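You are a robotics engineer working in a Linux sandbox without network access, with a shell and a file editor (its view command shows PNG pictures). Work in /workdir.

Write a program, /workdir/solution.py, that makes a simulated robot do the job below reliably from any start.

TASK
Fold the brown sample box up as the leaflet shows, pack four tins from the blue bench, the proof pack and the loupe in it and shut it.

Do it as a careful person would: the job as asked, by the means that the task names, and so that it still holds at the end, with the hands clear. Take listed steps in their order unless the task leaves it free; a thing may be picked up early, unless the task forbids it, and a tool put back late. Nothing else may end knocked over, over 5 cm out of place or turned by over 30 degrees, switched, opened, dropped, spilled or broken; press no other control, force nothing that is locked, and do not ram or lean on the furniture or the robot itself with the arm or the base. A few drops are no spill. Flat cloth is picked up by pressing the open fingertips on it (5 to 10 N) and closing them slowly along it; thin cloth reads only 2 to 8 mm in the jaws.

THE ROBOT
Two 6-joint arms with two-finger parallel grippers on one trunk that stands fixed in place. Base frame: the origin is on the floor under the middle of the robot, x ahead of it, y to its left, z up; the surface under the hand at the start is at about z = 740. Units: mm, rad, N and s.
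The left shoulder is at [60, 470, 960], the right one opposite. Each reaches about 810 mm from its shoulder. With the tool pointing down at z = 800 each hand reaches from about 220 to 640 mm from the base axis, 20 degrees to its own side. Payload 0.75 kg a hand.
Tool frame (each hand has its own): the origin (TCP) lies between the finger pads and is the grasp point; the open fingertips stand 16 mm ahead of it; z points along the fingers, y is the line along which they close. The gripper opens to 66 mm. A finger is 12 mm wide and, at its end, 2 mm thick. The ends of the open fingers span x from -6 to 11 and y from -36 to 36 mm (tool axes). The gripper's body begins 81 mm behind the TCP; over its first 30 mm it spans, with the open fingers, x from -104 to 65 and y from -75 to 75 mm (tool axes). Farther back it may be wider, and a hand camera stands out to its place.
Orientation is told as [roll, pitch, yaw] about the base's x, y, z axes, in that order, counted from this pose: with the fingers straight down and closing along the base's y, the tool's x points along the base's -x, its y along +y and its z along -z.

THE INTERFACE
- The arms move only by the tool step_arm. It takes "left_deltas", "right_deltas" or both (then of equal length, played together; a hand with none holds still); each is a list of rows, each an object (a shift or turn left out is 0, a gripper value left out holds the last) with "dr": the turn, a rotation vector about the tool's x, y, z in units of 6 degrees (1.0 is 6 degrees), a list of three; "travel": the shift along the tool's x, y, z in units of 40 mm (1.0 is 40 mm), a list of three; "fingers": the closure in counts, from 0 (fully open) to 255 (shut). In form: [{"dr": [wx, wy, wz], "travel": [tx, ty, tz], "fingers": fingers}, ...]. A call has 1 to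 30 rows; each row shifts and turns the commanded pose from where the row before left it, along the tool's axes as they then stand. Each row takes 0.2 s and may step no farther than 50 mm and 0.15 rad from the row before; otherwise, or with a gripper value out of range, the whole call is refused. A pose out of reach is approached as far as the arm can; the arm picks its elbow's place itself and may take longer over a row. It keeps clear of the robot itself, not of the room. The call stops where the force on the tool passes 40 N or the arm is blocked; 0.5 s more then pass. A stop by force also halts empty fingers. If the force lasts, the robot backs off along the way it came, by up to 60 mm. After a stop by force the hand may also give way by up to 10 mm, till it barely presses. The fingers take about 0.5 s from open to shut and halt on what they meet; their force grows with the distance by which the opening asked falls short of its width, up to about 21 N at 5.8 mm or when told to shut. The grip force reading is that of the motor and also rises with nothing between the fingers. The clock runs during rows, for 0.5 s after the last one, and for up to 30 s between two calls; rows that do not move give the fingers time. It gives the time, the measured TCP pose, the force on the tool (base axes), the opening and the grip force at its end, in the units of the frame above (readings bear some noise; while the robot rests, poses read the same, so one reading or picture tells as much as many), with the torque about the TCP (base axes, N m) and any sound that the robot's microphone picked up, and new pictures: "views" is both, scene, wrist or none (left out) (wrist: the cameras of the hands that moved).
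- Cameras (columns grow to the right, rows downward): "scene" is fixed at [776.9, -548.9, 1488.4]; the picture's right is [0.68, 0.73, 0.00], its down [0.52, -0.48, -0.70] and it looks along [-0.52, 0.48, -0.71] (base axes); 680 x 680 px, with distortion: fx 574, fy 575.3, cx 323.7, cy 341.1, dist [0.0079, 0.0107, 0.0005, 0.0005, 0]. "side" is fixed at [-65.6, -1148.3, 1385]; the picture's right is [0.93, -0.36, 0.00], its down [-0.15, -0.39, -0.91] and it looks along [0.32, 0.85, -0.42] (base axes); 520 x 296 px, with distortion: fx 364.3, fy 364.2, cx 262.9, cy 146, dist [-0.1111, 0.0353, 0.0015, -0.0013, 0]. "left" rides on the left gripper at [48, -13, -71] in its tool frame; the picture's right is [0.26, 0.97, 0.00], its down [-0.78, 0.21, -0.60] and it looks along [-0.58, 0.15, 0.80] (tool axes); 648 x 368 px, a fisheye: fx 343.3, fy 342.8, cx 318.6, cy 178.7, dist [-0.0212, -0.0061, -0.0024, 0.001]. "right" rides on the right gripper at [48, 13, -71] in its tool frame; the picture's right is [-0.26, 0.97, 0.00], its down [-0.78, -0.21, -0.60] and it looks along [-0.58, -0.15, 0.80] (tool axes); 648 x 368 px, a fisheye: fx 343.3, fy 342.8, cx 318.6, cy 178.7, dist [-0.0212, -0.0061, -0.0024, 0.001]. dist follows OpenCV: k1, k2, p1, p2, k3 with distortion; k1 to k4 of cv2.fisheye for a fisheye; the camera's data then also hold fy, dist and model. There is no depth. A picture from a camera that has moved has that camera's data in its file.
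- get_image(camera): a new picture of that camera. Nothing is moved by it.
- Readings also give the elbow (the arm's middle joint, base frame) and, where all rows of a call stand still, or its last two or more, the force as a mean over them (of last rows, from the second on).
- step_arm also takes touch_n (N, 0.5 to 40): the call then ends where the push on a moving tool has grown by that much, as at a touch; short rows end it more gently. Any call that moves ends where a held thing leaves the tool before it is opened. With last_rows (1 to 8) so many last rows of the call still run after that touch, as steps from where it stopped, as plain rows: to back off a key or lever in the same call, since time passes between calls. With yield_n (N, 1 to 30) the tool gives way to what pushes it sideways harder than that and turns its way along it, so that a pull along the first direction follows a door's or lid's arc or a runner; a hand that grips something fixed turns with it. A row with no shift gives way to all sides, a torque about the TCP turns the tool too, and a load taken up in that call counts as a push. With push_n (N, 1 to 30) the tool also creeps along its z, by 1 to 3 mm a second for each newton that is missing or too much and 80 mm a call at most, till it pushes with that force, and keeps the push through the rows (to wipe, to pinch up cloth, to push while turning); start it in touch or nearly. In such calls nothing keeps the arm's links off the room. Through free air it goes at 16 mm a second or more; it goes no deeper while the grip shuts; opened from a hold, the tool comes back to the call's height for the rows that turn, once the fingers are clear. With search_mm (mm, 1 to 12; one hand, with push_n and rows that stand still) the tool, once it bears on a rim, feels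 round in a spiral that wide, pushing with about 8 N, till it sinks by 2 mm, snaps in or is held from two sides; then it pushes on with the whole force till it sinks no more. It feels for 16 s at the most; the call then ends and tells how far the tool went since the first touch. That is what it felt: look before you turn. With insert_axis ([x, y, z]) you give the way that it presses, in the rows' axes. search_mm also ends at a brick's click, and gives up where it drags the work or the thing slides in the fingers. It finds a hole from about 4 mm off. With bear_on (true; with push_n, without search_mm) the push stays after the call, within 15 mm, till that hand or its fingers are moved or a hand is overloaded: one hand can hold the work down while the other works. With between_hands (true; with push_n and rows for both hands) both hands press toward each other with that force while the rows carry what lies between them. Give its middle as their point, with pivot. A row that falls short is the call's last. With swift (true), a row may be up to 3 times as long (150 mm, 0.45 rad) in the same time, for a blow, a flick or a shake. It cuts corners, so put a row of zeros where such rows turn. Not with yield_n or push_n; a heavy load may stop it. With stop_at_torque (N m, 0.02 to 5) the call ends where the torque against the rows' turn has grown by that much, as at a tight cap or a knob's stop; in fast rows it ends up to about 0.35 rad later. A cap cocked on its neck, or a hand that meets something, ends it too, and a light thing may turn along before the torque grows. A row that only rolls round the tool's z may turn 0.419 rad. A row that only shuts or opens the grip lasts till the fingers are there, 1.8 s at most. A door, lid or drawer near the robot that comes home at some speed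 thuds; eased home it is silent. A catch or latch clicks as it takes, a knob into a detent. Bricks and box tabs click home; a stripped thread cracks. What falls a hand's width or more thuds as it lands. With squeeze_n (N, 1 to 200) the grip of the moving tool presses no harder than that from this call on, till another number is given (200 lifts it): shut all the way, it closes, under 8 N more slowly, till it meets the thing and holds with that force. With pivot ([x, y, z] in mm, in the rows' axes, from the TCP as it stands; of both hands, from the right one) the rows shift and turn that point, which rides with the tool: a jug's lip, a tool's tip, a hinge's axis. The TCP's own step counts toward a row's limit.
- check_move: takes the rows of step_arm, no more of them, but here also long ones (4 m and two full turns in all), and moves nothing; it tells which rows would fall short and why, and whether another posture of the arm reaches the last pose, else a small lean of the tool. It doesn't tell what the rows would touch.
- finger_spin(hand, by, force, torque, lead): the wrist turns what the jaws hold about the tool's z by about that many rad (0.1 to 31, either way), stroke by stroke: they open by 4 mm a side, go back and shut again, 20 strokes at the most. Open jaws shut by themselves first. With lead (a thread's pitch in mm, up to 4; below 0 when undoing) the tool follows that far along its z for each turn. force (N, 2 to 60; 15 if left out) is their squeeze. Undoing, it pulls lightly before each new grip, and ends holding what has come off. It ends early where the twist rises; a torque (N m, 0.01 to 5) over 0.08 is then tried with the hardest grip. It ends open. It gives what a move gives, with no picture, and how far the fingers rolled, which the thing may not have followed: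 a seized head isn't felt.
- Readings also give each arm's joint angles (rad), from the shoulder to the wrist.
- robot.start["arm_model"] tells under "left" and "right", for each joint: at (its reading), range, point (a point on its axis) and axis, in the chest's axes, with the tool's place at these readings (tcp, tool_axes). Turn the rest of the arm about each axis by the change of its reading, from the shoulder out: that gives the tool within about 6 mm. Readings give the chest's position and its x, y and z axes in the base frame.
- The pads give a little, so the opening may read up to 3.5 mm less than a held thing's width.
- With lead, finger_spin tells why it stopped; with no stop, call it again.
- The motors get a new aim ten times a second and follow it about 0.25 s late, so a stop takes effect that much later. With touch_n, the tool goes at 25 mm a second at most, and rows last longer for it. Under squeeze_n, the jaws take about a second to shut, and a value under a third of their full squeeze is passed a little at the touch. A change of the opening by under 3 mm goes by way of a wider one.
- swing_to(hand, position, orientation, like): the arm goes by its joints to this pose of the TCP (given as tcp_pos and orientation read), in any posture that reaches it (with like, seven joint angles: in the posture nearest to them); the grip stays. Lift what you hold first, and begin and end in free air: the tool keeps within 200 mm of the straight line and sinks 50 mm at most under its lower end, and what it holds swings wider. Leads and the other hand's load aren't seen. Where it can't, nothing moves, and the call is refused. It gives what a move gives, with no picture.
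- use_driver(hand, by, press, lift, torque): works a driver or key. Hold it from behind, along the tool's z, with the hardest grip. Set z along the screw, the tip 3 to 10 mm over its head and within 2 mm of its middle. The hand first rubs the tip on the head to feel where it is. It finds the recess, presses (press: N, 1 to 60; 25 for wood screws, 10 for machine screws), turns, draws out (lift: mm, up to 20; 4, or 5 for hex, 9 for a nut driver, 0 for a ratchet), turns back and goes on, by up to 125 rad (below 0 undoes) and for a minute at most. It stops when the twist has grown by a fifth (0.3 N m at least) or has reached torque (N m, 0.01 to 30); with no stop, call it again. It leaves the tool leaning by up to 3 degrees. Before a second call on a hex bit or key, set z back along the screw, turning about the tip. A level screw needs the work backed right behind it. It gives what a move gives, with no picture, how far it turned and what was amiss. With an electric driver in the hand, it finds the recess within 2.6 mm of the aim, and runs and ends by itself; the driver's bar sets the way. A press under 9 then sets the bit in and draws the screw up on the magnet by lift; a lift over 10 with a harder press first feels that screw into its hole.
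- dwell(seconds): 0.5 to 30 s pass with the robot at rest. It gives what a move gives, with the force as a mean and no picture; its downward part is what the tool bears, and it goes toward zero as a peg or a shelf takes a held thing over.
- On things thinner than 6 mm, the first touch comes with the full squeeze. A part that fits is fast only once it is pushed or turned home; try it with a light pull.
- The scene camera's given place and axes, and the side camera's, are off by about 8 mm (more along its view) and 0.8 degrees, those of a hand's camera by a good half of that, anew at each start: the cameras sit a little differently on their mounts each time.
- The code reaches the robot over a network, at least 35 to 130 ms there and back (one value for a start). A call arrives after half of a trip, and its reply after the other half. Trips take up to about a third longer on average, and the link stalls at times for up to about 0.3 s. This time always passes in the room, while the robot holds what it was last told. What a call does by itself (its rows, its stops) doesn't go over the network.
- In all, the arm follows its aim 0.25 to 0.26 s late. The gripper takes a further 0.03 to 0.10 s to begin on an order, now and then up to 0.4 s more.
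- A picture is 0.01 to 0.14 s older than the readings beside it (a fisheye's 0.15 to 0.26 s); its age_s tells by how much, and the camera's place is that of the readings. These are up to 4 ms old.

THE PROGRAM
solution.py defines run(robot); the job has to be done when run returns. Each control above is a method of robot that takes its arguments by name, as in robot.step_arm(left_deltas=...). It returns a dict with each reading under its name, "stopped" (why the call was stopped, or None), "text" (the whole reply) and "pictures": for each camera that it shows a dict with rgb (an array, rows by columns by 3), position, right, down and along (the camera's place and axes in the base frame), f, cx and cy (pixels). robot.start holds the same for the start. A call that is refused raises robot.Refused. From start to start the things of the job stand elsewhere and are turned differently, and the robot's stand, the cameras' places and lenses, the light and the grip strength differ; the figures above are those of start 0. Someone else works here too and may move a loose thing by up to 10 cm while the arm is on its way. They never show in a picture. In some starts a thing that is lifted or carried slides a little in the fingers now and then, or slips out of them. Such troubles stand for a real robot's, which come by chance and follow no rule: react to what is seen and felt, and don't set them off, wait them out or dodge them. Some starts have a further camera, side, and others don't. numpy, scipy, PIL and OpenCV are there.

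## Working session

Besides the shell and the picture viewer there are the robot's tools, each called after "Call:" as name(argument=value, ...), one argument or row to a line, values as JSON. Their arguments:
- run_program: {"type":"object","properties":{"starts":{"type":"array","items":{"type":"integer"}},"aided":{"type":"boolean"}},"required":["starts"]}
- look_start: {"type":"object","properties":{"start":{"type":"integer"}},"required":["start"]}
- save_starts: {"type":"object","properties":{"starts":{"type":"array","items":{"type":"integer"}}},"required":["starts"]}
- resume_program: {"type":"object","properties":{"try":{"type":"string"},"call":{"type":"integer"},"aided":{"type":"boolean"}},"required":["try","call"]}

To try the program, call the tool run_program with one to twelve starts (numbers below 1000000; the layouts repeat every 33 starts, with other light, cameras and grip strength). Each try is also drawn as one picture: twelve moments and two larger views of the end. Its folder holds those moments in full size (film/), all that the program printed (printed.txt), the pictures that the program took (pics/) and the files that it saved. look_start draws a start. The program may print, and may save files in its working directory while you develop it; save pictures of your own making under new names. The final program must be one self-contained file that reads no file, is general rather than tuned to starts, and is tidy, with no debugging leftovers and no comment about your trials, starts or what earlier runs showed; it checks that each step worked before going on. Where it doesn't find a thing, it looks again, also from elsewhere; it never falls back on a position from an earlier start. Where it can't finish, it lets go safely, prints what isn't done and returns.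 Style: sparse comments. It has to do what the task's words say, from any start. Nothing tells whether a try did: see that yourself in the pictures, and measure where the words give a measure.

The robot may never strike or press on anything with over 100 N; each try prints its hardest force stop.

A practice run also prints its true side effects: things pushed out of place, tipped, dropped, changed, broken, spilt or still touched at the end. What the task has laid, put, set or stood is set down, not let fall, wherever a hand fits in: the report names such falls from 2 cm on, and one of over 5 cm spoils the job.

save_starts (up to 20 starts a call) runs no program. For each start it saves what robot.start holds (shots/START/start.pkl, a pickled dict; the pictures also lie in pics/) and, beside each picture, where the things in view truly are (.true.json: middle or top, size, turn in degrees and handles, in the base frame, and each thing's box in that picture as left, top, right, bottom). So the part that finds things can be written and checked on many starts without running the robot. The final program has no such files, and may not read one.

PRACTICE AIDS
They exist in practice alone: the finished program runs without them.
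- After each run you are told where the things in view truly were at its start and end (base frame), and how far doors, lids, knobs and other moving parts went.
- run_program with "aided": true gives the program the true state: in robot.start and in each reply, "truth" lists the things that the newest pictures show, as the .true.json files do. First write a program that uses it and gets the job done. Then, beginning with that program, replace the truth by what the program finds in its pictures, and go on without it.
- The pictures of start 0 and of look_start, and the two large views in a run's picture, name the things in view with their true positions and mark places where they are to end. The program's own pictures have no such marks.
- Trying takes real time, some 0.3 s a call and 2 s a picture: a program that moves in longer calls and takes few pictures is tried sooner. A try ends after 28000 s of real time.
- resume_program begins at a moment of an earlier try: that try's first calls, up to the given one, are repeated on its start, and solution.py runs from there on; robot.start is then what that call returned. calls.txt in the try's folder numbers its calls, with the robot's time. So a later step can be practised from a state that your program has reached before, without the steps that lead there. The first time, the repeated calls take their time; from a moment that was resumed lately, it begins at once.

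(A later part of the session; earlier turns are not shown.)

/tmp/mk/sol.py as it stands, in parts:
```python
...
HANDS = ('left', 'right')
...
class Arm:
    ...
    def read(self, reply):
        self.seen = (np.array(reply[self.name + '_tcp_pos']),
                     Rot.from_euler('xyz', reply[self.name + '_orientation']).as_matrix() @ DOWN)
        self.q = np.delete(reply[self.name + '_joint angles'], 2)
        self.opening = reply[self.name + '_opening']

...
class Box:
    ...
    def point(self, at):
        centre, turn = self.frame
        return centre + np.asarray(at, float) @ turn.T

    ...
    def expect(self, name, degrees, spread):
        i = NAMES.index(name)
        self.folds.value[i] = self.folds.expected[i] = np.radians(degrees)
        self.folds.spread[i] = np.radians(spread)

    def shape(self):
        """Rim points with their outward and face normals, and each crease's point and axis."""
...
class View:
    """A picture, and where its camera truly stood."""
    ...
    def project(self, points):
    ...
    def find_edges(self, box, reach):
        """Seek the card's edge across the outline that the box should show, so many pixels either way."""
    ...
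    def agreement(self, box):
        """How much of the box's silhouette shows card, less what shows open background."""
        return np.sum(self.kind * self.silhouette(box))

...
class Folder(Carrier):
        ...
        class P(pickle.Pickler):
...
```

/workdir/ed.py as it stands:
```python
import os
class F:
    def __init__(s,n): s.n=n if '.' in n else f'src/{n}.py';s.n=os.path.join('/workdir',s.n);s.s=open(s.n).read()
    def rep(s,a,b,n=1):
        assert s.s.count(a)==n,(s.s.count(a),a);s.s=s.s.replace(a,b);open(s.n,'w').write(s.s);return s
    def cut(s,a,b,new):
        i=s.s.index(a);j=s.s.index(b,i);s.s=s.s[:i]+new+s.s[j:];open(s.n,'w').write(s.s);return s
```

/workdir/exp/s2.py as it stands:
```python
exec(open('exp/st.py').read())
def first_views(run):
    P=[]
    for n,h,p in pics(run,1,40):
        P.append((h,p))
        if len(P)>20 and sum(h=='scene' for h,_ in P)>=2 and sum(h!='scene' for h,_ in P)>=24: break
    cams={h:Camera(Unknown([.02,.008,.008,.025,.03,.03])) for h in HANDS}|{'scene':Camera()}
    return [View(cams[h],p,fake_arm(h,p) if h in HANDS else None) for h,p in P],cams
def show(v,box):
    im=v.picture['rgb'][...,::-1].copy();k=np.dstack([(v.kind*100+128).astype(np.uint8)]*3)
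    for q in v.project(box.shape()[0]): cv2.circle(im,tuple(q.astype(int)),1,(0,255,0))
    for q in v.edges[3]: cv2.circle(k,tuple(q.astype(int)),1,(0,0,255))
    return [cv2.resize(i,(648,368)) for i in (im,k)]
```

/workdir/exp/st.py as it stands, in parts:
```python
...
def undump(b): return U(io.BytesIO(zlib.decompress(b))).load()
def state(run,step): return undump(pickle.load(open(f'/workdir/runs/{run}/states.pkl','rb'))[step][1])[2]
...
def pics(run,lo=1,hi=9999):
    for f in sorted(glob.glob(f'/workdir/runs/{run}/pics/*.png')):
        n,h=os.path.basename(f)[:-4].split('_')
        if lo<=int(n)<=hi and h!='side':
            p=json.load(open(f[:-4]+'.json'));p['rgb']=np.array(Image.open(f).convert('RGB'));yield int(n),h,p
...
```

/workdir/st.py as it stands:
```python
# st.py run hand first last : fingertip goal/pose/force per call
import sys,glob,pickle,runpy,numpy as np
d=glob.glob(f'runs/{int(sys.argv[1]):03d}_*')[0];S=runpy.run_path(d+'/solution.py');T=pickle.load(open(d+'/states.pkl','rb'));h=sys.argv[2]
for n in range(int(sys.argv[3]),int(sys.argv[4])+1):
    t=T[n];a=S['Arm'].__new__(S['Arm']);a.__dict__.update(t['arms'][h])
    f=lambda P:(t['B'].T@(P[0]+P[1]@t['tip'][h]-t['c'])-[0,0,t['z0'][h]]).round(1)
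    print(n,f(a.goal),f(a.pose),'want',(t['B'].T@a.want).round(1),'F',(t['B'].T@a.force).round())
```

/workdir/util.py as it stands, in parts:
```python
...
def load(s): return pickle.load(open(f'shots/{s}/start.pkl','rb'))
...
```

Call:
run_program(
  starts=[118,119,121,124,125,126,127,128,129,130],
  aided=true,
)

```text
start 118: the program ran to its end; ended at 1268 s after 513 calls; force stops 0; side effects: none; picture: runs/062_start118/film.png
truly, at the start (base frame, mm): brown sample box middle [358.0, 60.0, 741.0], turned -27.0 degrees; tin middle [286.0, -179.0, 749.0], turned -71.0 degrees; brown sample box inside top [359.0, 62.0, 743.0], turned -27.0 degrees; tin middle [307.0, 417.0, 749.0], turned 166.0 degrees; tin middle [462.0, -210.0, 749.0], turned -80.0 degrees; tin middle [469.0, 504.0, 749.0], turned -92.0 degrees; proof pack middle [366.0, -188.0, 749.0], turned 73.0 degrees; loupe middle [449.0, 432.0, 749.0], turned -77.0 degrees; brown sample box front wall middle [311.0, -33.0, 741.0], turned to -0.0 degrees (shut 90.0, open 0.0); brown sample box wall top middle [299.0, -56.0, 741.0], turned to -0.0 degrees (shut 90.0, open 0.0); brown sample box inner wall middle [288.0, -78.0, 741.0], turned to 0.0 degrees (shut 90.0, open 0.0); brown sample box right front ear middle [416.0, -89.0, 741.0], turned to -0.0 degrees (shut 90.0, open 0.0); brown sample box left lid wing middle [354.0, 294.0, 741.0], turned to 0.0 degrees (shut 90.0, open 0.0); brown sample box lid flap middle [492.0, 326.0, 741.0], turned to 0.0 degrees (shut 90.0, open 0.0); brown sample box right side middle [464.0, 7.0, 741.0], turned to 0.0 degrees (shut 90.0, open 0.0); brown sample box lid middle [450.0, 242.0, 741.0], turned to 0.0 degrees (shut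 90.0, open 0.0)
truly, at the end (base frame, mm): brown sample box middle [375.0, -6.0, 741.0], turned 1.0 degrees; tin middle [429.0, -28.0, 752.0], turned -92.0 degrees; brown sample box inside top [375.0, -5.0, 743.0], turned 1.0 degrees; tin middle [321.0, -29.0, 752.0], turned -92.0 degrees; tin middle [375.0, 26.0, 752.0], turned -130.0 degrees; tin middle [426.0, 28.0, 752.0], turned -81.0 degrees; proof pack middle [375.0, -33.0, 752.0], turned 92.0 degrees; loupe middle [327.0, 16.0, 752.0], turned -65.0 degrees; brown sample box wall top middle [377.0, -85.0, 787.0], turned to 89.8 degrees (shut 90.0, open 0.0); brown sample box front wall middle [377.0, -88.0, 764.0], turned to 89.3 degrees (shut 90.0, open 0.0); brown sample box inner wall middle [377.0, -81.0, 764.0], turned to 89.3 degrees (shut 90.0, open 0.0); brown sample box left front ear middle [309.0, -86.0, 764.0], turned to 89.6 degrees (shut 90.0, open 0.0); brown sample box back wall middle [374.0, 75.0, 764.0], turned to 90.0 degrees (shut 90.0, open 0.0); brown sample box lid flap middle [377.0, -78.0, 762.0], turned to 87.7 degrees (shut 90.0, open 0.0); brown sample box right front ear middle [445.0, -83.0, 764.0], turned to 89.6 degrees (shut 90.0, open 0.0); brown sample box left back ear middle [303.0, 70.0, 764.0], turned to 90.0 degrees (shut 90.0, open 0.0)
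truly, parts that move: brown sample box front wall turns from 90 (shut) to 0 (open) degrees: -0 at the start, -0.1 to 92.4 on the way, 89.3 at the end; brown sample box wall top turns from 90 (shut) to 0 (open) degrees: -0 at the start, -0 to 97.3 on the way, 89.8 at the end; brown sample box inner wall turns from 90 (shut) to 0 (open) degrees: 0 at the start, 0 to 110.2 on the way, 89.3 at the end; brown sample box right front ear turns from 90 (shut) to 0 (open) degrees: -0 at the start, -14.7 to 112.3 on the way, 89.6 at the end; brown sample box left lid wing turns from 90 (shut) to 0 (open) degrees: 0 at the start, 0 to 135.3 on the way, 87.4 at the end; brown sample box lid flap turns from 90 (shut) to 0 (open) degrees: 0 at the start, -26.5 to 130.1 on the way, 87.7 at the end; brown sample box right side turns from 90 (shut) to 0 (open) degrees: 0 at the start, -0.4 to 141.5 on the way, 89.1 at the end; brown sample box lid turns from 90 (shut) to 0 (open) degrees: 0 at the start, -8.2 to 92.5 on the way, 92.5 at the end
Could not fold the flap in: it does not stay in
Could not pack thing 1 of 6: the proof pack is not in the jaws
END OK 1268 s

start 119: the program ran to its end; ended at 922 s after 399 calls; force stops 0; side effects: ink box is still touched; picture: runs/062_start119/film.png
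truly, at the start (base frame, mm): brown sample box middle [476.0, -22.0, 741.0], turned -7.0 degrees; tin middle [632.0, -251.0, 749.0], turned -47.0 degrees; brown sample box inside top [477.0, -21.0, 743.0], turned -7.0 degrees; tin middle [391.0, 330.0, 749.0], turned -139.0 degrees; tin middle [496.0, 389.0, 749.0], turned 113.0 degrees; tin middle [310.0, -238.0, 749.0], turned -164.0 degrees; proof pack middle [530.0, -261.0, 749.0], turned -64.0 degrees; loupe middle [389.0, 457.0, 749.0], turned 168.0 degrees; brown sample box left lid wing middle [393.0, 196.0, 741.0], turned to 0.0 degrees (shut 90.0, open 0.0); brown sample box left back ear middle [371.0, 95.0, 741.0], turned to 0.0 degrees (shut 90.0, open 0.0); brown sample box lid middle [501.0, 179.0, 741.0], turned to 0.0 degrees (shut 90.0, open 0.0); brown sample box back wall middle [489.0, 81.0, 741.0], turned to -0.0 degrees (shut 90.0, open 0.0); brown sample box lid flap middle [513.0, 273.0, 741.0], turned to 0.0 degrees (shut 90.0, open 0.0); brown sample box left side middle [358.0, -8.0, 741.0], turned to 0.0 degrees (shut 90.0, open 0.0); brown sample box right lid wing middle [610.0, 169.0, 741.0], turned to 0.0 degrees (shut 90.0, open 0.0); brown sample box right back ear middle [607.0, 66.0, 741.0], turned to 0.0 degrees (shut 90.0, open 0.0)
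truly, at the end (base frame, mm): brown sample box middle [371.0, -5.0, 741.0], turned 1.0 degrees; tin middle [418.0, 381.0, 749.0], turned -140.0 degrees; brown sample box inside top [371.0, -3.0, 743.0], turned 1.0 degrees; tin middle [632.0, -251.0, 749.0], turned -47.0 degrees; tin middle [496.0, 389.0, 749.0], turned 113.0 degrees; tin middle [310.0, -238.0, 749.0], turned -164.0 degrees; proof pack middle [530.0, -261.0, 749.0], turned -64.0 degrees; loupe middle [389.0, 457.0, 749.0], turned 168.0 degrees; brown sample box inner wall middle [373.0, -108.0, 750.0], turned to 88.2 degrees (shut 90.0, open 0.0); brown sample box front wall middle [373.0, -109.0, 745.0], turned to 9.6 degrees (shut 90.0, open 0.0); brown sample box back wall middle [368.0, 99.0, 741.0], turned to 0.2 degrees (shut 90.0, open 0.0); brown sample box wall top middle [373.0, -130.0, 752.0], turned to 96.1 degrees (shut 90.0, open 0.0); brown sample box right front ear middle [449.0, -91.0, 770.0], turned to 70.3 degrees (shut 90.0, open 0.0); brown sample box right back ear middle [446.0, 76.0, 769.0], turned to 86.9 degrees (shut 90.0, open 0.0); brown sample box left front ear middle [298.0, -93.0, 769.0], turned to 73.4 degrees (shut 90.0, open 0.0); brown sample box left back ear middle [293.0, 74.0, 769.0], turned to 85.5 degrees (shut 90.0, open 0.0)
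truly, parts that move: brown sample box left lid wing turns from 90 (shut) to 0 (open) degrees: 0 at the start, 0 to 1.4 on the way, 0.9 at the end; brown sample box left back ear turns from 90 (shut) to 0 (open) degrees: 0 at the start, -23.8 to 155.2 on the way, 85.5 at the end; brown sample box lid turns from 90 (shut) to 0 (open) degrees: 0 at the start, -0.3 to 0.2 on the way, -0.1 at the end; brown sample box back wall turns from 90 (shut) to 0 (open) degrees: -0 at the start, -1.2 to 14.7 on the way, 0.2 at the end; brown sample box lid flap turns from 90 (shut) to 0 (open) degrees: 0 at the start, 0 to 0 on the way, 0 at the end; brown sample box left side turns from 90 (shut) to 0 (open) degrees: 0 at the start, 0 to 144.6 on the way, 78.9 at the end; brown sample box right lid wing turns from 90 (shut) to 0 (open) degrees: 0 at the start, 0 to 6.4 on the way, 1 at the end; brown sample box right back ear turns from 90 (shut) to 0 (open) degrees: 0 at the start, -13.5 to 154.2 on the way, 86.9 at the end
Could not raise the far side: it lies flat again
Could not roll the inner wall over: it does not close on the ears
Could not roll the inner wall over: the wall does not stand
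Could not roll the inner wall over: it does not close on the ears
Could not roll the inner wall over: it does not close on the ears
Could not roll the inner wall over: it does not close on the ears
FAILED 9 roll the inner wall over

start 121: the program ran to its end; ended at 241 s after 103 calls; force stops 0; side effects: none; picture: runs/062_start121/film.png
truly, at the start (base frame, mm): brown sample box middle [356.0, -171.0, 741.0], turned -8.0 degrees; tin middle [472.0, -370.0, 749.0], turned -177.0 degrees; brown sample box inside top [356.0, -170.0, 743.0], turned -8.0 degrees; tin middle [537.0, 209.0, 749.0], turned 0.0 degrees; tin middle [368.0, 218.0, 749.0], turned -88.0 degrees; tin middle [344.0, -429.0, 749.0], turned -59.0 degrees; proof pack middle [461.0, -458.0, 749.0], turned 10.0 degrees; loupe middle [372.0, 307.0, 749.0], turned -156.0 degrees; brown sample box lid middle [386.0, 30.0, 741.0], turned to 0.0 degrees (shut 90.0, open 0.0); brown sample box right front ear middle [458.0, -294.0, 741.0], turned to -0.0 degrees (shut 90.0, open 0.0); brown sample box left lid wing middle [278.0, 49.0, 741.0], turned to 0.0 degrees (shut 90.0, open 0.0); brown sample box back wall middle [371.0, -68.0, 741.0], turned to -0.0 degrees (shut 90.0, open 0.0); brown sample box front wall middle [341.0, -274.0, 741.0], turned to -0.0 degrees (shut 90.0, open 0.0); brown sample box wall top middle [337.0, -300.0, 741.0], turned to -0.0 degrees (shut 90.0, open 0.0); brown sample box lid flap middle [400.0, 123.0, 741.0], turned to 0.0 degrees (shut 90.0, open 0.0); brown sample box inner wall middle [333.0, -325.0, 741.0], turned to 0.0 degrees (shut 90.0, open 0.0)
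truly, at the end (base frame, mm): brown sample box middle [356.0, -171.0, 741.0], turned -8.0 degrees; tin middle [571.0, 206.0, 749.0], turned 0.0 degrees; brown sample box inside top [356.0, -170.0, 743.0], turned -8.0 degrees; tin middle [292.0, 346.0, 749.0], turned -88.0 degrees; tin middle [472.0, -370.0, 749.0], turned -177.0 degrees; tin middle [344.0, -429.0, 749.0], turned -59.0 degrees; proof pack middle [461.0, -458.0, 749.0], turned 10.0 degrees; loupe middle [523.0, 310.0, 749.0], turned -157.0 degrees; brown sample box front wall middle [341.0, -274.0, 741.0], turned to -0.0 degrees (shut 90.0, open 0.0); brown sample box wall top middle [337.0, -300.0, 741.0], turned to -0.0 degrees (shut 90.0, open 0.0); brown sample box inner wall middle [333.0, -325.0, 741.0], turned to 0.0 degrees (shut 90.0, open 0.0); brown sample box right front ear middle [458.0, -294.0, 741.0], turned to -0.0 degrees (shut 90.0, open 0.0); scrap tray middle [410.0, 425.0, 752.0], turned -93.0 degrees; brown sample box left front ear middle [223.0, -260.0, 741.0], turned to -0.0 degrees (shut 90.0, open 0.0); brown sample box right side middle [474.0, -189.0, 741.0], turned to 0.0 degrees (shut 90.0, open 0.0); brown sample box lid flap middle [400.0, 123.0, 741.0], turned to 0.0 degrees (shut 90.0, open 0.0)
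truly, parts that move: brown sample box lid turns from 90 (shut) to 0 (open) degrees: 0 at the start, 0 to 0 on the way, 0 at the end; brown sample box right front ear turns from 90 (shut) to 0 (open) degrees: -0 at the start, -0 to -0 on the way, -0 at the end; brown sample box left lid wing turns from 90 (shut) to 0 (open) degrees: 0 at the start, 0 to 0 on the way, 0 at the end; brown sample box back wall turns from 90 (shut) to 0 (open) degrees: -0 at the start, -0 to -0 on the way, -0 at the end; brown sample box front wall turns from 90 (shut) to 0 (open) degrees: -0 at the start, -0 to -0 on the way, -0 at the end; brown sample box wall top turns from 90 (shut) to 0 (open) degrees: -0 at the start, -0 to -0 on the way, -0 at the end; brown sample box lid flap turns from 90 (shut) to 0 (open) degrees: 0 at the start, 0 to 0 on the way, 0 at the end; brown sample box inner wall turns from 90 (shut) to 0 (open) degrees: 0 at the start, 0 to 0 on the way, 0 at the end
Could not raise the near side: no ear of the blank is within reach
Could not raise the near side: no ear of the blank is within reach
Could not raise the near side: no ear of the blank is within reach
Could not raise the near side: no ear of the blank is within reach
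Could not raise the near side: no ear of the blank is within reach
FAILED 2 raise the near side

start 124: the program ran to its end; ended at 1187 s after 503 calls; force stops 1, the hardest at 40 N; side effects: none; picture: runs/062_start124/film.png
truly, at the start (base frame, mm): brown sample box middle [407.0, -64.0, 741.0], turned -6.0 degrees; tin middle [430.0, 393.0, 749.0], turned 36.0 degrees; brown sample box inside top [408.0, -62.0, 743.0], turned -6.0 degrees; tin middle [531.0, -332.0, 749.0], turned -44.0 degrees; tin middle [374.0, -305.0, 749.0], turned -108.0 degrees; tin middle [551.0, 365.0, 749.0], turned 170.0 degrees; proof pack middle [456.0, -316.0, 749.0], turned -69.0 degrees; loupe middle [348.0, 290.0, 749.0], turned -139.0 degrees; brown sample box lid middle [429.0, 138.0, 741.0], turned to 0.0 degrees (shut 90.0, open 0.0); brown sample box left lid wing middle [321.0, 153.0, 741.0], turned to 0.0 degrees (shut 90.0, open 0.0); brown sample box lid flap middle [440.0, 232.0, 741.0], turned to 0.0 degrees (shut 90.0, open 0.0); brown sample box back wall middle [419.0, 40.0, 741.0], turned to -0.0 degrees (shut 90.0, open 0.0); brown sample box left back ear middle [300.0, 52.0, 741.0], turned to 0.0 degrees (shut 90.0, open 0.0); brown sample box right lid wing middle [538.0, 129.0, 741.0], turned to 0.0 degrees (shut 90.0, open 0.0); brown sample box right back ear middle [537.0, 26.0, 741.0], turned to 0.0 degrees (shut 90.0, open 0.0); brown sample box left front ear middle [277.0, -157.0, 741.0], turned to -0.0 degrees (shut 90.0, open 0.0)
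truly, at the end (base frame, mm): brown sample box middle [376.0, -34.0, 741.0], turned -1.0 degrees; tin middle [318.0, -53.0, 752.0], turned -127.0 degrees; brown sample box inside top [376.0, -32.0, 743.0], turned -1.0 degrees; tin middle [430.0, -55.0, 752.0], turned -51.0 degrees; tin middle [329.0, 7.0, 752.0], turned 42.0 degrees; tin middle [428.0, 2.0, 752.0], turned -144.0 degrees; proof pack middle [377.0, -56.0, 752.0], turned -91.0 degrees; loupe middle [377.0, 0.0, 752.0], turned 162.0 degrees; brown sample box wall top middle [375.0, -112.0, 786.0], turned to 93.0 degrees (shut 90.0, open 0.0); brown sample box front wall middle [375.0, -115.0, 764.0], turned to 89.4 degrees (shut 90.0, open 0.0); brown sample box inner wall middle [375.0, -108.0, 764.0], turned to 86.1 degrees (shut 90.0, open 0.0); brown sample box left front ear middle [307.0, -110.0, 764.0], turned to 89.6 degrees (shut 90.0, open 0.0); brown sample box lid flap middle [375.0, -105.0, 762.0], turned to 87.1 degrees (shut 90.0, open 0.0); brown sample box right front ear middle [443.0, -113.0, 764.0], turned to 89.6 degrees (shut 90.0, open 0.0); brown sample box back wall middle [378.0, 48.0, 764.0], turned to 89.5 degrees (shut 90.0, open 0.0); brown sample box lid middle [377.0, -28.0, 783.0], turned to 93.0 degrees (shut 90.0, open 0.0)
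truly, parts that move: brown sample box lid turns from 90 (shut) to 0 (open) degrees: 0 at the start, -6.4 to 93 on the way, 93 at the end; brown sample box left lid wing turns from 90 (shut) to 0 (open) degrees: 0 at the start, 0 to 135 on the way, 87.3 at the end; brown sample box lid flap turns from 90 (shut) to 0 (open) degrees: 0 at the start, -26 to 133.2 on the way, 87.1 at the end; brown sample box back wall turns from 90 (shut) to 0 (open) degrees: -0 at the start, -0.9 to 90.6 on the way, 89.5 at the end; brown sample box left back ear turns from 90 (shut) to 0 (open) degrees: 0 at the start, -27.9 to 154.7 on the way, 90 at the end; brown sample box right lid wing turns from 90 (shut) to 0 (open) degrees: 0 at the start, 0 to 135.3 on the way, 87.2 at the end; brown sample box right back ear turns from 90 (shut) to 0 (open) degrees: 0 at the start, -13.1 to 153.2 on the way, 90 at the end; brown sample box left front ear turns from 90 (shut) to 0 (open) degrees: -0 at the start, -27.9 to 109.1 on the way, 89.6 at the end
Could not raise the near side: stopped in row 4 (right hand): the force on the tool passed its limit at 40 N (the readings are from after the stop); the commanded pose is now the measured one
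Could not fold the flap in: it does not stay in
Could not fold the flap in: it does not stay in
END OK 1187 s

start 125: the program did not end by itself; ended at 86 s after 23 calls; force stops 0; side effects: none; picture: runs/062_start125/film.png
truly, at the start (base frame, mm): brown sample box middle [440.0, -27.0, 741.0], turned 15.0 degrees; tin middle [475.0, 384.0, 749.0], turned 40.0 degrees; brown sample box inside top [440.0, -25.0, 743.0], turned 15.0 degrees; tin middle [585.0, 270.0, 749.0], turned -21.0 degrees; tin middle [435.0, -344.0, 749.0], turned 178.0 degrees; tin middle [561.0, -333.0, 749.0], turned -159.0 degrees; proof pack middle [544.0, -261.0, 749.0], turned 166.0 degrees; loupe middle [369.0, 351.0, 749.0], turned 67.0 degrees; brown sample box left front ear middle [354.0, -161.0, 741.0], turned to -0.0 degrees (shut 90.0, open 0.0); brown sample box left side middle [325.0, -58.0, 741.0], turned to 0.0 degrees (shut 90.0, open 0.0); brown sample box front wall middle [468.0, -127.0, 741.0], turned to -0.0 degrees (shut 90.0, open 0.0); brown sample box left lid wing middle [280.0, 143.0, 741.0], turned to 0.0 degrees (shut 90.0, open 0.0); brown sample box wall top middle [475.0, -152.0, 741.0], turned to -0.0 degrees (shut 90.0, open 0.0); brown sample box lid middle [386.0, 169.0, 741.0], turned to -0.0 degrees (shut 90.0, open 0.0); brown sample box inner wall middle [482.0, -177.0, 741.0], turned to 0.0 degrees (shut 90.0, open 0.0); brown sample box left back ear middle [298.0, 42.0, 741.0], turned to 0.0 degrees (shut 90.0, open 0.0)
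truly, at the end (base frame, mm): brown sample box middle [440.0, -27.0, 741.0], turned 15.0 degrees; tin middle [475.0, 384.0, 749.0], turned 40.0 degrees; brown sample box inside top [440.0, -25.0, 743.0], turned 15.0 degrees; tin middle [585.0, 270.0, 749.0], turned -21.0 degrees; tin middle [435.0, -344.0, 749.0], turned 178.0 degrees; tin middle [561.0, -333.0, 749.0], turned -159.0 degrees; proof pack middle [544.0, -261.0, 749.0], turned 166.0 degrees; loupe middle [369.0, 351.0, 749.0], turned 67.0 degrees; brown sample box right lid wing middle [490.0, 201.0, 741.0], turned to 0.0 degrees (shut 90.0, open 0.0); brown sample box right back ear middle [527.0, 105.0, 741.0], turned to 0.0 degrees (shut 90.0, open 0.0); brown sample box left front ear middle [354.0, -161.0, 741.0], turned to -0.0 degrees (shut 90.0, open 0.0); brown sample box inner wall middle [482.0, -177.0, 741.0], turned to 0.0 degrees (shut 90.0, open 0.0); brown sample box lid middle [386.0, 169.0, 741.0], turned to -0.0 degrees (shut 90.0, open 0.0); brown sample box lid flap middle [361.0, 260.0, 741.0], turned to 0.0 degrees (shut 90.0, open 0.0); brown sample box wall top middle [475.0, -152.0, 741.0], turned to -0.0 degrees (shut 90.0, open 0.0); brown sample box front wall middle [468.0, -127.0, 741.0], turned to -0.0 degrees (shut 90.0, open 0.0)
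truly, parts that move: brown sample box left front ear turns from 90 (shut) to 0 (open) degrees: -0 at the start, -0 to -0 on the way, -0 at the end; brown sample box left side turns from 90 (shut) to 0 (open) degrees: 0 at the start, 0 to 0 on the way, 0 at the end; brown sample box front wall turns from 90 (shut) to 0 (open) degrees: -0 at the start, -0 to -0 on the way, -0 at the end; brown sample box left lid wing turns from 90 (shut) to 0 (open) degrees: 0 at the start, 0 to 0 on the way, 0 at the end; brown sample box wall top turns from 90 (shut) to 0 (open) degrees: -0 at the start, -0 to -0 on the way, -0 at the end; brown sample box lid turns from 90 (shut) to 0 (open) degrees: -0 at the start, -0 to -0 on the way, -0 at the end; brown sample box inner wall turns from 90 (shut) to 0 (open) degrees: 0 at the start, 0 to 0 on the way, 0 at the end; brown sample box left back ear turns from 90 (shut) to 0 (open) degrees: 0 at the start, 0 to 0 on the way, 0 at the end

start 126: the program ran to its end; ended at 1921 s after 950 calls; force stops 0; side effects: none; picture: runs/062_start126/film.png
truly, at the start (base frame, mm): brown sample box middle [423.0, 84.0, 741.0], turned 0.0 degrees; tin middle [604.0, -103.0, 749.0], turned 104.0 degrees; brown sample box inside top [423.0, 85.0, 743.0], turned 0.0 degrees; tin middle [374.0, -194.0, 749.0], turned 58.0 degrees; tin middle [420.0, 426.0, 749.0], turned 139.0 degrees; tin middle [580.0, 398.0, 749.0], turned -49.0 degrees; proof pack middle [489.0, -158.0, 749.0], turned 63.0 degrees; loupe middle [578.0, 505.0, 749.0], turned 180.0 degrees; brown sample box lid middle [425.0, 287.0, 741.0], turned to 0.0 degrees (shut 90.0, open 0.0); brown sample box left lid wing middle [315.0, 290.0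, 741.0], turned to 0.0 degrees (shut 90.0, open 0.0); brown sample box lid flap middle [425.0, 381.0, 741.0], turned to 0.0 degrees (shut 90.0, open 0.0); brown sample box back wall middle [424.0, 188.0, 741.0], turned to -0.0 degrees (shut 90.0, open 0.0); brown sample box left back ear middle [305.0, 188.0, 741.0], turned to 0.0 degrees (shut 90.0, open 0.0); brown sample box right lid wing middle [534.0, 289.0, 741.0], turned to 0.0 degrees (shut 90.0, open 0.0); brown sample box right back ear middle [543.0, 186.0, 741.0], turned to 0.0 degrees (shut 90.0, open 0.0); brown sample box left side middle [304.0, 84.0, 741.0], turned to 0.0 degrees (shut 90.0, open 0.0)
truly, at the end (base frame, mm): brown sample box middle [426.0, -4.0, 741.0], turned 0.0 degrees; tin middle [364.0, -263.0, 749.0], turned 58.0 degrees; brown sample box inside top [425.0, -2.0, 743.0], turned 0.0 degrees; tin middle [426.0, 434.0, 749.0], turned 139.0 degrees; tin middle [580.0, 398.0, 749.0], turned -49.0 degrees; proof pack middle [506.0, -230.0, 749.0], turned 63.0 degrees; loupe middle [578.0, 505.0, 749.0], turned 180.0 degrees; tin middle [604.0, -103.0, 749.0], turned 104.0 degrees; brown sample box lid flap middle [424.0, 294.0, 742.0], turned to 0.0 degrees (shut 90.0, open 0.0); brown sample box left lid wing middle [315.0, 201.0, 742.0], turned to 1.4 degrees (shut 90.0, open 0.0); brown sample box lid middle [424.0, 199.0, 742.0], turned to -0.1 degrees (shut 90.0, open 0.0); brown sample box inner wall middle [426.0, -160.0, 742.0], turned to -0.1 degrees (shut 90.0, open 0.0); brown sample box wall top middle [426.0, -134.0, 742.0], turned to -0.1 degrees (shut 90.0, open 0.0); brown sample box left front ear middle [309.0, -112.0, 749.0], turned to 1.2 degrees (shut 90.0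, open 0.0); brown sample box left back ear middle [307.0, 99.0, 749.0], turned to 0.0 degrees (shut 90.0, open 0.0); brown sample box right lid wing middle [534.0, 203.0, 742.0], turned to 0.0 degrees (shut 90.0, open 0.0)
truly, parts that move: brown sample box lid turns from 90 (shut) to 0 (open) degrees: 0 at the start, -0.4 to 0.1 on the way, -0.1 at the end; brown sample box left lid wing turns from 90 (shut) to 0 (open) degrees: 0 at the start, 0 to 1.4 on the way, 1.4 at the end; brown sample box lid flap turns from 90 (shut) to 0 (open) degrees: 0 at the start, 0 to 0.1 on the way, 0 at the end; brown sample box back wall turns from 90 (shut) to 0 (open) degrees: -0 at the start, -1 to 11.8 on the way, 0.1 at the end; brown sample box left back ear turns from 90 (shut) to 0 (open) degrees: 0 at the start, 0 to 0.1 on the way, 0 at the end; brown sample box right lid wing turns from 90 (shut) to 0 (open) degrees: 0 at the start, 0 to 0.1 on the way, 0 at the end; brown sample box right back ear turns from 90 (shut) to 0 (open) degrees: 0 at the start, -1 to 9.1 on the way, 0.4 at the end; brown sample box left side turns from 90 (shut) to 0 (open) degrees: 0 at the start, 0 to 40.6 on the way, 19.3 at the end
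Could not raise the near side: it lies flat again
Could not raise the near side: it lies flat again
Could not raise the near side: it lies flat again
Could not raise the near side: it lies flat again
Could not raise the near side: it lies flat again
FAILED 2 raise the near side

start 127: the simulator could not run this start; take another

start 128: the program ran to its end; ended at 1209 s after 524 calls; force stops 0; side effects: none; picture: runs/062_start128/film.png
truly, at the start (base frame, mm): brown sample box middle [403.0, -76.0, 741.0], turned -11.0 degrees; tin middle [451.0, 294.0, 749.0], turned 105.0 degrees; brown sample box inside top [403.0, -75.0, 743.0], turned -11.0 degrees; tin middle [458.0, -416.0, 749.0], turned -142.0 degrees; tin middle [344.0, -304.0, 749.0], turned -59.0 degrees; tin middle [549.0, 276.0, 749.0], turned 98.0 degrees; proof pack middle [535.0, -325.0, 749.0], turned 130.0 degrees; loupe middle [318.0, 310.0, 749.0], turned 109.0 degrees; brown sample box left lid wing middle [333.0, 146.0, 741.0], turned to 0.0 degrees (shut 90.0, open 0.0); brown sample box left back ear middle [305.0, 47.0, 741.0], turned to 0.0 degrees (shut 90.0, open 0.0); brown sample box lid middle [440.0, 123.0, 741.0], turned to 0.0 degrees (shut 90.0, open 0.0); brown sample box back wall middle [422.0, 26.0, 741.0], turned to -0.0 degrees (shut 90.0, open 0.0); brown sample box wall top middle [379.0, -204.0, 741.0], turned to -0.0 degrees (shut 90.0, open 0.0); brown sample box inner wall middle [374.0, -229.0, 741.0], turned to 0.0 degrees (shut 90.0, open 0.0); brown sample box front wall middle [384.0, -179.0, 741.0], turned to -0.0 degrees (shut 90.0, open 0.0); brown sample box left side middle [286.0, -54.0, 741.0], turned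 to 0.0 degrees (shut 90.0, open 0.0)
truly, at the end (base frame, mm): brown sample box middle [361.0, -17.0, 741.0], turned 1.0 degrees; tin middle [410.0, 25.0, 752.0], turned -7.0 degrees; brown sample box inside top [361.0, -15.0, 743.0], turned 1.0 degrees; tin middle [417.0, -40.0, 752.0], turned -69.0 degrees; tin middle [305.0, -39.0, 752.0], turned -149.0 degrees; tin middle [359.0, 23.0, 752.0], turned 34.0 degrees; proof pack middle [361.0, -42.0, 752.0], turned 92.0 degrees; loupe middle [313.0, 10.0, 752.0], turned 151.0 degrees; brown sample box wall top middle [363.0, -95.0, 787.0], turned to 89.4 degrees (shut 90.0, open 0.0); brown sample box front wall middle [363.0, -98.0, 764.0], turned to 89.3 degrees (shut 90.0, open 0.0); brown sample box inner wall middle [363.0, -91.0, 764.0], turned to 89.7 degrees (shut 90.0, open 0.0); brown sample box left front ear middle [295.0, -96.0, 764.0], turned to 89.6 degrees (shut 90.0, open 0.0); brown sample box lid flap middle [363.0, -88.0, 762.0], turned to 87.3 degrees (shut 90.0, open 0.0); brown sample box right front ear middle [431.0, -94.0, 764.0], turned to 89.6 degrees (shut 90.0, open 0.0); brown sample box back wall middle [360.0, 65.0, 764.0], turned to 89.7 degrees (shut 90.0, open 0.0); scrap tray middle [460.0, 475.0, 752.0], turned -93.0 degrees
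truly, parts that move: brown sample box left lid wing turns from 90 (shut) to 0 (open) degrees: 0 at the start, 0 to 136.3 on the way, 87.2 at the end; brown sample box left back ear turns from 90 (shut) to 0 (open) degrees: 0 at the start, -27.9 to 153.9 on the way, 89.5 at the end; brown sample box lid turns from 90 (shut) to 0 (open) degrees: 0 at the start, -5.6 to 92.8 on the way, 92.8 at the end; brown sample box back wall turns from 90 (shut) to 0 (open) degrees: -0 at the start, -1.4 to 90.6 on the way, 89.7 at the end; brown sample box wall top turns from 90 (shut) to 0 (open) degrees: -0 at the start, -0 to 97.3 on the way, 89.4 at the end; brown sample box inner wall turns from 90 (shut) to 0 (open) degrees: 0 at the start, 0 to 109.3 on the way, 89.7 at the end; brown sample box front wall turns from 90 (shut) to 0 (open) degrees: -0 at the start, -0 to 91.4 on the way, 89.3 at the end; brown sample box left side turns from 90 (shut) to 0 (open) degrees: 0 at the start, 0 to 146.4 on the way, 89.4 at the end
END OK 1209 s

start 129: the simulator could not run this start; take another

start 130: the simulator could not run this start; take another
```

```bash
cd /workdir; cat /tmp/jit.log | cut -c1-150; free -m; ps aux | grep -c mock; cat runs/062_start125/printed.txt | tail -3; tail -2 runs/062_start125/calls.txt; grep -E "LOC|TRU|TROUB" runs/062_start126/log.txt | head -12 | cut -c1-150
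```

```text
jit 20
all.sh: line 2:  9837 Killed                     python3 mock.py $(seq 17 32) $@ > /tmp/m2 2>&1
all.sh: line 3:  9834 Killed                     python3 mock.py $(seq 0 16) $@ > /tmp/m1 2>&1
jit 21

 32 Could not raise the near side: the right arm cannot reach there FAILED 2 raise the near side ('left', 1, 13)(405,4,0) 2s reach | q5 | lim | stand 
jit 22

 1 Could not raise the near side: no ear of the blank is within reach FAILED 2 raise the near side l(319,249)>(292,344) n7 h12 t0 4s reach | q5 | lim 
jit 30

 22 Could not raise the near side: no ear of the blank is within reach FAILED 2 raise the near side l(372,307)>(524,304) n11 h12 t0 5s reach | q5 1:19
jit 31

 32 Could not raise the near side: the right arm cannot reach there FAILED 2 raise the near side ('left', 1, 13)(405,4,0) 2s reach | q5 | lim | stand 
jit 32

jit 40

 32 Could not raise the near side: the right arm cannot reach there FAILED 2 raise the near side ('left', 1, 13)(405,4,0) 3s reach | q5 | lim | stand 
               total        used        free      shared  buff/cache   available
Mem:            3984         358        3586          13         268        3625
Swap:              0           0           0
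1
22 52.8 s step_arm
23 86.0 s step_arm
  LOC (422.9,47.1,-0.0)  mis 0.019 [198, 158, 248]
  TRU box 424 43 741 y0 t0 
  LOC (424.4,3.7,0.7) fs=2 ns=7 mis 0.035 [188, 164, 214]
  TRU box 426 -1 741 y0 t0 
  LOC (424.4,2.9,0.6) ns=7 mis 0.033 [172, 145, 213]
  TRU box 426 -2 741 y0 t0 
  LOC (424.7,0.5,0.8) ns=7 mis 0.037 [156, 165, 213]
  TRU box 426 -4 741 y0 t0 
  TROUBLE it lies flat again
  LOC (425.1,0.5,0.8) ns=7 mis 0.035 [191, 166, 213]
  TRU box 426 -4 741 y0 t0 
  LOC (425.7,1.1,0.6) fs=2 ns=8 mis 0.039 [201, 164, 209]
```

```bash
cd /workdir && sed -n '/^STEP 2/,/TROUBLE/p' runs/062_start126/log.txt | grep -E "tip_box|LOC|pinch_ear:14|slide:6" | head -8 | cut -c1-170; cat >> exp/s2.py <<'E'
def rec_views(run,call,step=1):
    R=[r for r in pickle.load(open(f'runs/{run}/rec.pkl','rb')) if r[0]>=call][0];d=state(run,step);V=[]
    for a in d['arms'].values(): a.read(R[5])
    for n,h,p in pics(run):
        if h in R[4] and np.allclose(p['position'],R[4][h]['position'],atol=.06) and abs(p.get('age_s',0)-R[4][h].get('age_s',0))<1e-6 and abs(n-R[0])<=NEAR: V.append((abs(n-R[0]),h,p))
    out={}
    for _,h,p in sorted(V,key=lambda x:x[0]): out.setdefault(h,View(d['cameras'][h],p,d['arms'].get(h)))
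    return list(out.values()),undump(R[3]),R
NEAR=999
E
ls runs/062_start126/pics | sed -n '60,100p' | tr '\n' ' '; python3 -c "
import pickle
print([(r[0],r[1][1:]) for r in pickle.load(open('runs/062_start126/rec.pkl','rb'))][:4])"
```

```text
82 161s slide:4>pinch_ear:14 L(119,92,3) e(0.0,1.4,-0.8) F(2,-1,-9) w38.3
86 172s raise_side:15>slide:6 L(123,9,7) e(-3.4,8.3,-3.4) F(17,-11,-3) w0.0 STOP stopped in row 13 (left hand): the held thing left the tool; the comma
87 173s raise_side:15>slide:6
88 174s raise_side:15>slide:6
89 175s raise_side:15>slide:6
  LOC (422.9,47.1,-0.0)  mis 0.019 [198, 158, 248]
114 226s slide:4>pinch_ear:14 L(119,92,3) e(0.8,2.2,-1.6) F(3,-3,-11) w38.3
118 235s raise_side:15>slide:6 L(122,49,7) e(1.0,2.1,0.1) F(-16,11,3) w38.3
029_scene.png 031_left.json 031_left.png 050_right.json 050_right.png 069_right.json 069_right.png 1006_left.json 1006_left.png 1006_right.json 1006_right.png 1006_scene.json 1006_scene.png 125_left.json 125_left.png 125_right.json 125_right.png 125_scene.json 125_scene.png 175_left.json 175_left.png 175_right.json 175_right.png 175_scene.json 175_scene.png 220_left.json 220_left.png 220_right.json 220_right.png 220_scene.json 220_scene.png 265_left.json 265_left.png 265_right.json 265_right.png 265_scene.json 265_scene.png 272_left.json 272_left.png 272_right.json 272_right.png [(99, ({'near side': (np.float64(2.708173773043011e-05), 0, 48), 'far side': (np.float64(-7.948536528199554e-05), 0, 24)},)), (143, ({'near side': (24, 0, 48), 'far side': (np.float64(1.0353364454136231), 0, 24)},)), (184, ({'near side': (24, 0, 48), 'far side': (np.float64(1.9969916322681815), 0, 24)},)), (226, ({'near side': (24, 0, 48), 'far side': (np.float64(1.7604657910815145), 0, 24)},))]
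```

```bash
cd /workdir && python3 - <<'E'
from ed import F
F('exp/s2.py').cut("def rec_views","NEAR=999",'''def rec_views(run,call,step=1):
    R=[r for r in pickle.load(open(f'runs/{run}/rec.pkl','rb')) if r[0]>=call][0];d=state(run,step);V=[]
    for a in d['arms'].values(): a.read(R[5])
    h0=[h for h in R[4] if h in HANDS and h in (R[1][0] if R[1] and not isinstance(R[1][0],dict) else HANDS)]
    f=[f for f in glob.glob(f'runs/{run}/pics/*_{h0[0]}.json') if (lambda p:np.allclose(p['position'],R[4][h0[0]]['position'],atol=.06) and abs(p['age_s']-R[4][h0[0]]['age_s'])<1e-6)(json.load(open(f)))][0]
    n=int(os.path.basename(f).split('_')[0])
    return [View(d['cameras'][h],p,d['arms'].get(h)) for _,h,p in pics(run,n,n) if h in h0+['scene']],undump(R[3]),R
def crop(v,box,pts=None,size=330):
    px=v.project(box.shape()[0]);P=px if pts is None else v.project(box.point(pts));c=(P.min(0)+P.max(0))/2;k=size/(np.ptp(P,axis=0).max()+20)
    M=np.array([[k,0,size/2-k*c[0]],[0,k,size/2-k*c[1]]]);W=lambda i:cv2.warpAffine(i,M,(size,size))
    im=W(v.picture['rgb'][...,::-1].copy());kd=W(np.dstack([(v.kind*100+128).astype(np.uint8)]*3))
    for q in px@M[:,:2].T+M[:,2]: cv2.circle(im,tuple(q.astype(int)),1,(0,255,0),-1)
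    if v.edges:
        for q in v.edges[3]@M[:,:2].T+M[:,2]: cv2.circle(kd,tuple(q.astype(int)),1,(0,0,255),-1)
    return np.vstack([im,kd])
''')
E
cat exp/s2.py - > /tmp/a.py <<'E'
V,box,R=rec_views('062_start126',143)
for v in V: v.find_edges(box,3)
cv2.imwrite('view/a.png',np.hstack([crop(v,box) for v in V]))
for a in (0,7,12,16,20,24,30):
    box.expect('near side',a,6);print(a,[v.agreement(box) for v in V])
E
python3 - < /tmp/a.py; sed -n '/^118 /,/^143 /p' runs/062_start126/log.txt | grep -E "tip_box" | cut -c1-170
```

```text
0 [np.float32(49151.0), np.float32(30233.0), np.float32(15737.0)]
7 [np.float32(49175.0), np.float32(30306.0), np.float32(15573.0)]
12 [np.float32(49191.0), np.float32(30351.0), np.float32(15446.0)]
16 [np.float32(49191.0), np.float32(30384.0), np.float32(15331.0)]
20 [np.float32(49157.0), np.float32(30405.0), np.float32(15222.0)]
24 [np.float32(49113.0), np.float32(30416.0), np.float32(15093.0)]
30 [np.float32(49029.0), np.float32(30392.0), np.float32(14916.0)]
125 250s bend_side:4>tip_box:4 L(38,92,169) e(3.4,3.3,-0.2) F(9,-9,-6) w38.0
127 257s bend_side:6>tip_box:4 L(96,92,97) e(0.6,2.1,-0.3) F(-10,7,3) w38.3
130 263s bend_side:8>tip_box:4 L(118,92,7) e(1.2,0.7,-0.1) F(-17,10,2) w38.3
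```

View /workdir/view/a.png

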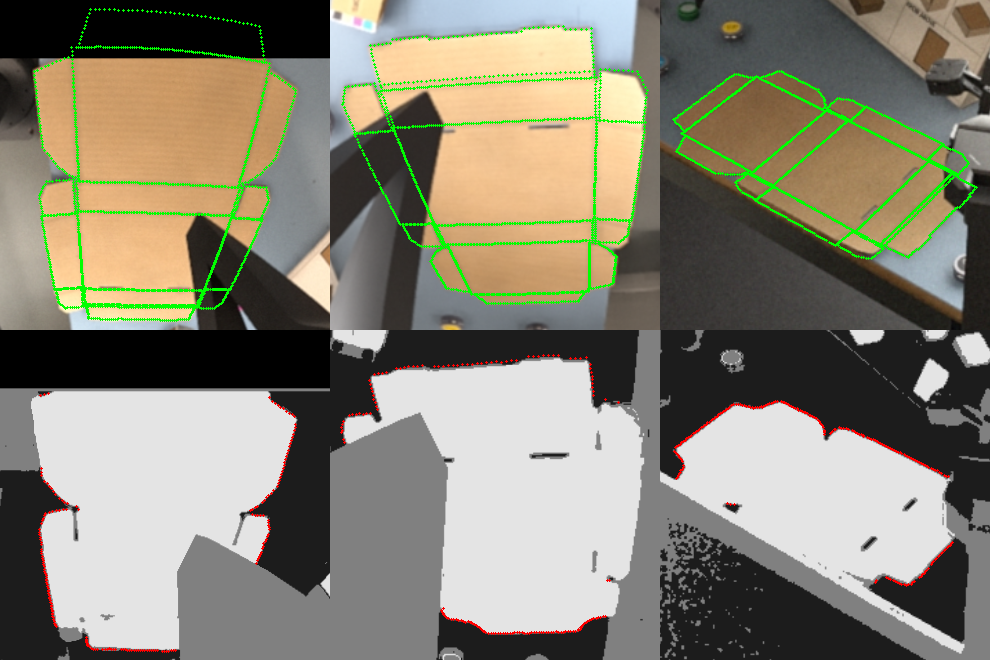

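```bash
cd /workdir && sed -n '/^STEP 3/,/^STEP 4/p' runs/062_start119/log.txt | grep -E "tip_box|LOC|TRU|TROUB|pin:10" | cut -c1-150; sed -n '/^STEP 8/,/TROUBLE/p' runs/062_start119/log.txt | grep -E "LOC|TRU|TROUB|roll_inner" | cut -c1-170;  sed -n '/^STEP 9/,$p' runs/062_start119/log.txt | grep -E "LOC|TRU|TROUB" | cut -c1-170 | head -8; for r in runs/06[12]*; do echo ${r#*start} $(sed -n '/^STEP 8/,/^STEP 9/p' $r/log.txt 2>/dev/null| grep TRU | tail -1 | cut -d' ' -f10-); done
```

```text
  LOC (369.0,-10.1,-0.2) nbe=-9 nfe=-9 ns=85 mis 0.006 [207, 195, 309]
  TRU box 375 -7 742 y0 t0 nfe=-10
128 287s bend_side:3>pin:10 L(114,50,5) e(2.0,1.0,-0.8) F(-0,2,24) w8.0
129 290s bend_side:4>tip_box:4 R(-9,-35,167) e(-68.2,-0.3,-77.4) F(7,8,-4) w0.0 STOP stopped in row 11 (right hand): the held thing left the tool; the
130 290s bend_side:4>tip_box:4
131 292s bend_side:4>tip_box:4
132 295s bend_side:4>tip_box:4
134 301s bend_side:6>tip_box:4 R(-69,-35,107) e(0.5,-2.0,-2.8) F(10,10,-5) w0.0
137 308s bend_side:8>tip_box:4 R(-98,-35,27) e(1.4,-0.1,-1.6) F(2,2,4) w0.0
  LOC (353.4,-17.3,-3.1) nbe=-9 nfe=-9 ns=68 mis 0.006 [233, 198, 198]
  TRU box 360 -14 742 y-3 t0 
  LOC (366.5,-8.4,0.1) nbe=-9 nfe=-10 ns=85 mis 0.006 [210, 199, 309]
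  TRU box 372 -5 742 y0 t0 nfe=-10
  TROUBLE it lies flat again
  LOC (366.5,-8.4,0.1) nbe=-9 nfe=-10 ns=86 mis 0.006 [202, 197, 310]
  TRU box 372 -5 742 y0 t0 nfe=-10
170 365s bend_side:3>pin:10 L(114,50,5) e(1.3,0.3,-0.6) F(3,-2,23) w9.3
171 370s bend_side:4>tip_box:4 R(-9,-35,167) e(-2.5,1.2,-4.9) F(-15,-9,-1) w1.9
173 376s bend_side:6>tip_box:4 R(-69,-35,107) e(2.8,0.6,0.3) F(11,11,-7) w1.9
176 383s bend_side:8>tip_box:4 R(-98,-35,27) e(2.1,2.2,-0.2) F(1,-1,6) w1.9
  LOC (366.0,-5.1,0.7) fs=23 nbe=-9 nfe=-10 ns=85 mis 0.006 [205, 189, 303]
  TRU box 372 -2 741 y1 t0 nfe=-10
186 402s raise_side:26>pin:10 L(-0,51,7) e(4.8,0.3,-0.6) F(-4,2,24) w65.9
  LOC (363.9,-6.7,-0.3) fs=85 nbe=-5 nfe=-9 ns=86 mis 0.008 [125, 260]
  TRU box 369 -3 741 y0 t0 fs=84 nbe=-10 ns=86
  LOC (364.9,-2.8,0.3) fbe=87 ffe=61 front=35 fs=81 nbe=87 nfe=62 ns=85 top=48 mis 0.065 [139, 180]
  TRU box 370 -1 741 y1 t0 fbe=87 front=34 fs=68 nbe=86 ns=69
283 656s lock_front:4>roll_inner_wall:9 R(-0,-170,101) e(-0.4,0.4,-2.2) F(0,-1,4) w65.9
284 658s roll_inner_wall:10>jaws:7 R(-0,-170,56) e(-0.2,1.7,-1.8) F(1,1,3) w65.9
285 664s roll_inner_wall:11>jaws:7 R(-0,-78,37) e(4.5,-0.8,6.4) F(-9,-15,17) w64.6
286 668s roll_inner_wall:16>jaws:7 R(-0,-68,9) e(-0.2,-0.3,-5.8) F(3,4,1) w30.4 STOP stopped in row 17 (right hand): the held thing left the tool; the comm
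287 669s roll_inner_wall:16>jaws:7 STOP stopped (right hand): the held thing left the tool; the commanded pose
288 671s roll_inner_wall:16>jaws:7
289 672s roll_inner_wall:16>jaws:7
290 673s roll_inner_wall:18>jaws:7 L(-1,62,7) e(5.9,-1.0,-0.5) F(-2,2,15) w38.1 R(-0,-77,9) e(-3.6,5.0,-4.1) F(11,17,-9) w38.1
291 675s lock_front:4>roll_inner_wall:19 R(-0,-77,9) e(-3.6,4.5,-4.1) F(10,15,-8) w37.8
292 677s roll_inner_wall:16>jaws:7 R(-0,-68,9) e(-2.2,-4.5,-6.7) F(-10,-14,10) w35.8
293 678s roll_inner_wall:18>jaws:7 R(-0,-77,9) e(-2.1,5.0,-4.3) F(11,18,-8) w35.8
294 680s lock_front:4>roll_inner_wall:19 R(-0,-77,9) e(-2.3,4.7,-4.1) F(10,16,-8) w35.8
295 682s roll_inner_wall:16>jaws:7 R(-0,-68,9) e(-2.2,-4.7,-7.0) F(-10,-14,13) w35.2
296 684s roll_inner_wall:18>jaws:7 R(-0,-77,9) e(-2.6,4.0,-4.4) F(9,18,-10) w35.2
297 685s lock_front:4>roll_inner_wall:19 R(-0,-77,9) e(-2.7,3.8,-4.1) F(9,15,-8) w35.2
  TROUBLE it does not close on the ears
  TROUBLE it does not close on the ears
  LOC (363.9,4.4,-0.1) fbe=88 ffe=64 front=88 fs=84 nbe=87 nfe=68 ns=83 top=48 mis 0.022 [209, 196, 299]
  TRU box 369 7 742 y0 t0 front=48 inner=53 top=44
  LOC (367.6,-9.2,0.8) fbe=87 ffe=64 front=88 fs=84 nbe=87 nfe=67 ns=83 top=48 mis 0.018 [224, 204, 295]
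  TRU box 373 -6 742 y1 t0 front=47 inner=53 nfe=82 top=44
  TROUBLE the wall does not stand
  LOC (360.3,37.2,0.7) fbe=87 ffe=62 front=18 fs=80 inner=6 nbe=87 nfe=62 ns=80 top=92 mis 0.007 [208, 221, 302]
  TRU box 366 41 742 y1 t0 fbe=87 inner=51 nbe=86
108 back=2 fbe=87 front=35 fs=67 nbe=86 ns=68
109 fbe=87 front=38 fs=67 nbe=86 ns=68
110 fbe=88 front=37 fs=67 nbe=83 ns=68
113 back=2 fbe=87 front=34 fs=67 nbe=86 ns=68
114 fbe=87 front=34 fs=67 nbe=86 ns=68
116 back=2 fbe=87 front=34 fs=68 nbe=85 ns=68
117 fbe=86 front=36 fs=67 nbe=84 ns=68
118
120 fbe=88 front=35 fs=67 nbe=86 ns=68
122 fbe=88 front=34 fs=67 nbe=87 ns=68
118 fbe=88 front=31 fs=68 nbe=87 ns=70
119 fbe=87 front=34 fs=68 nbe=86 ns=69
121
124 fbe=88 front=35 fs=68 nbe=86 ns=68
125
126
127
128 fbe=87 fs=67 nbe=85 ns=69
129
130
```

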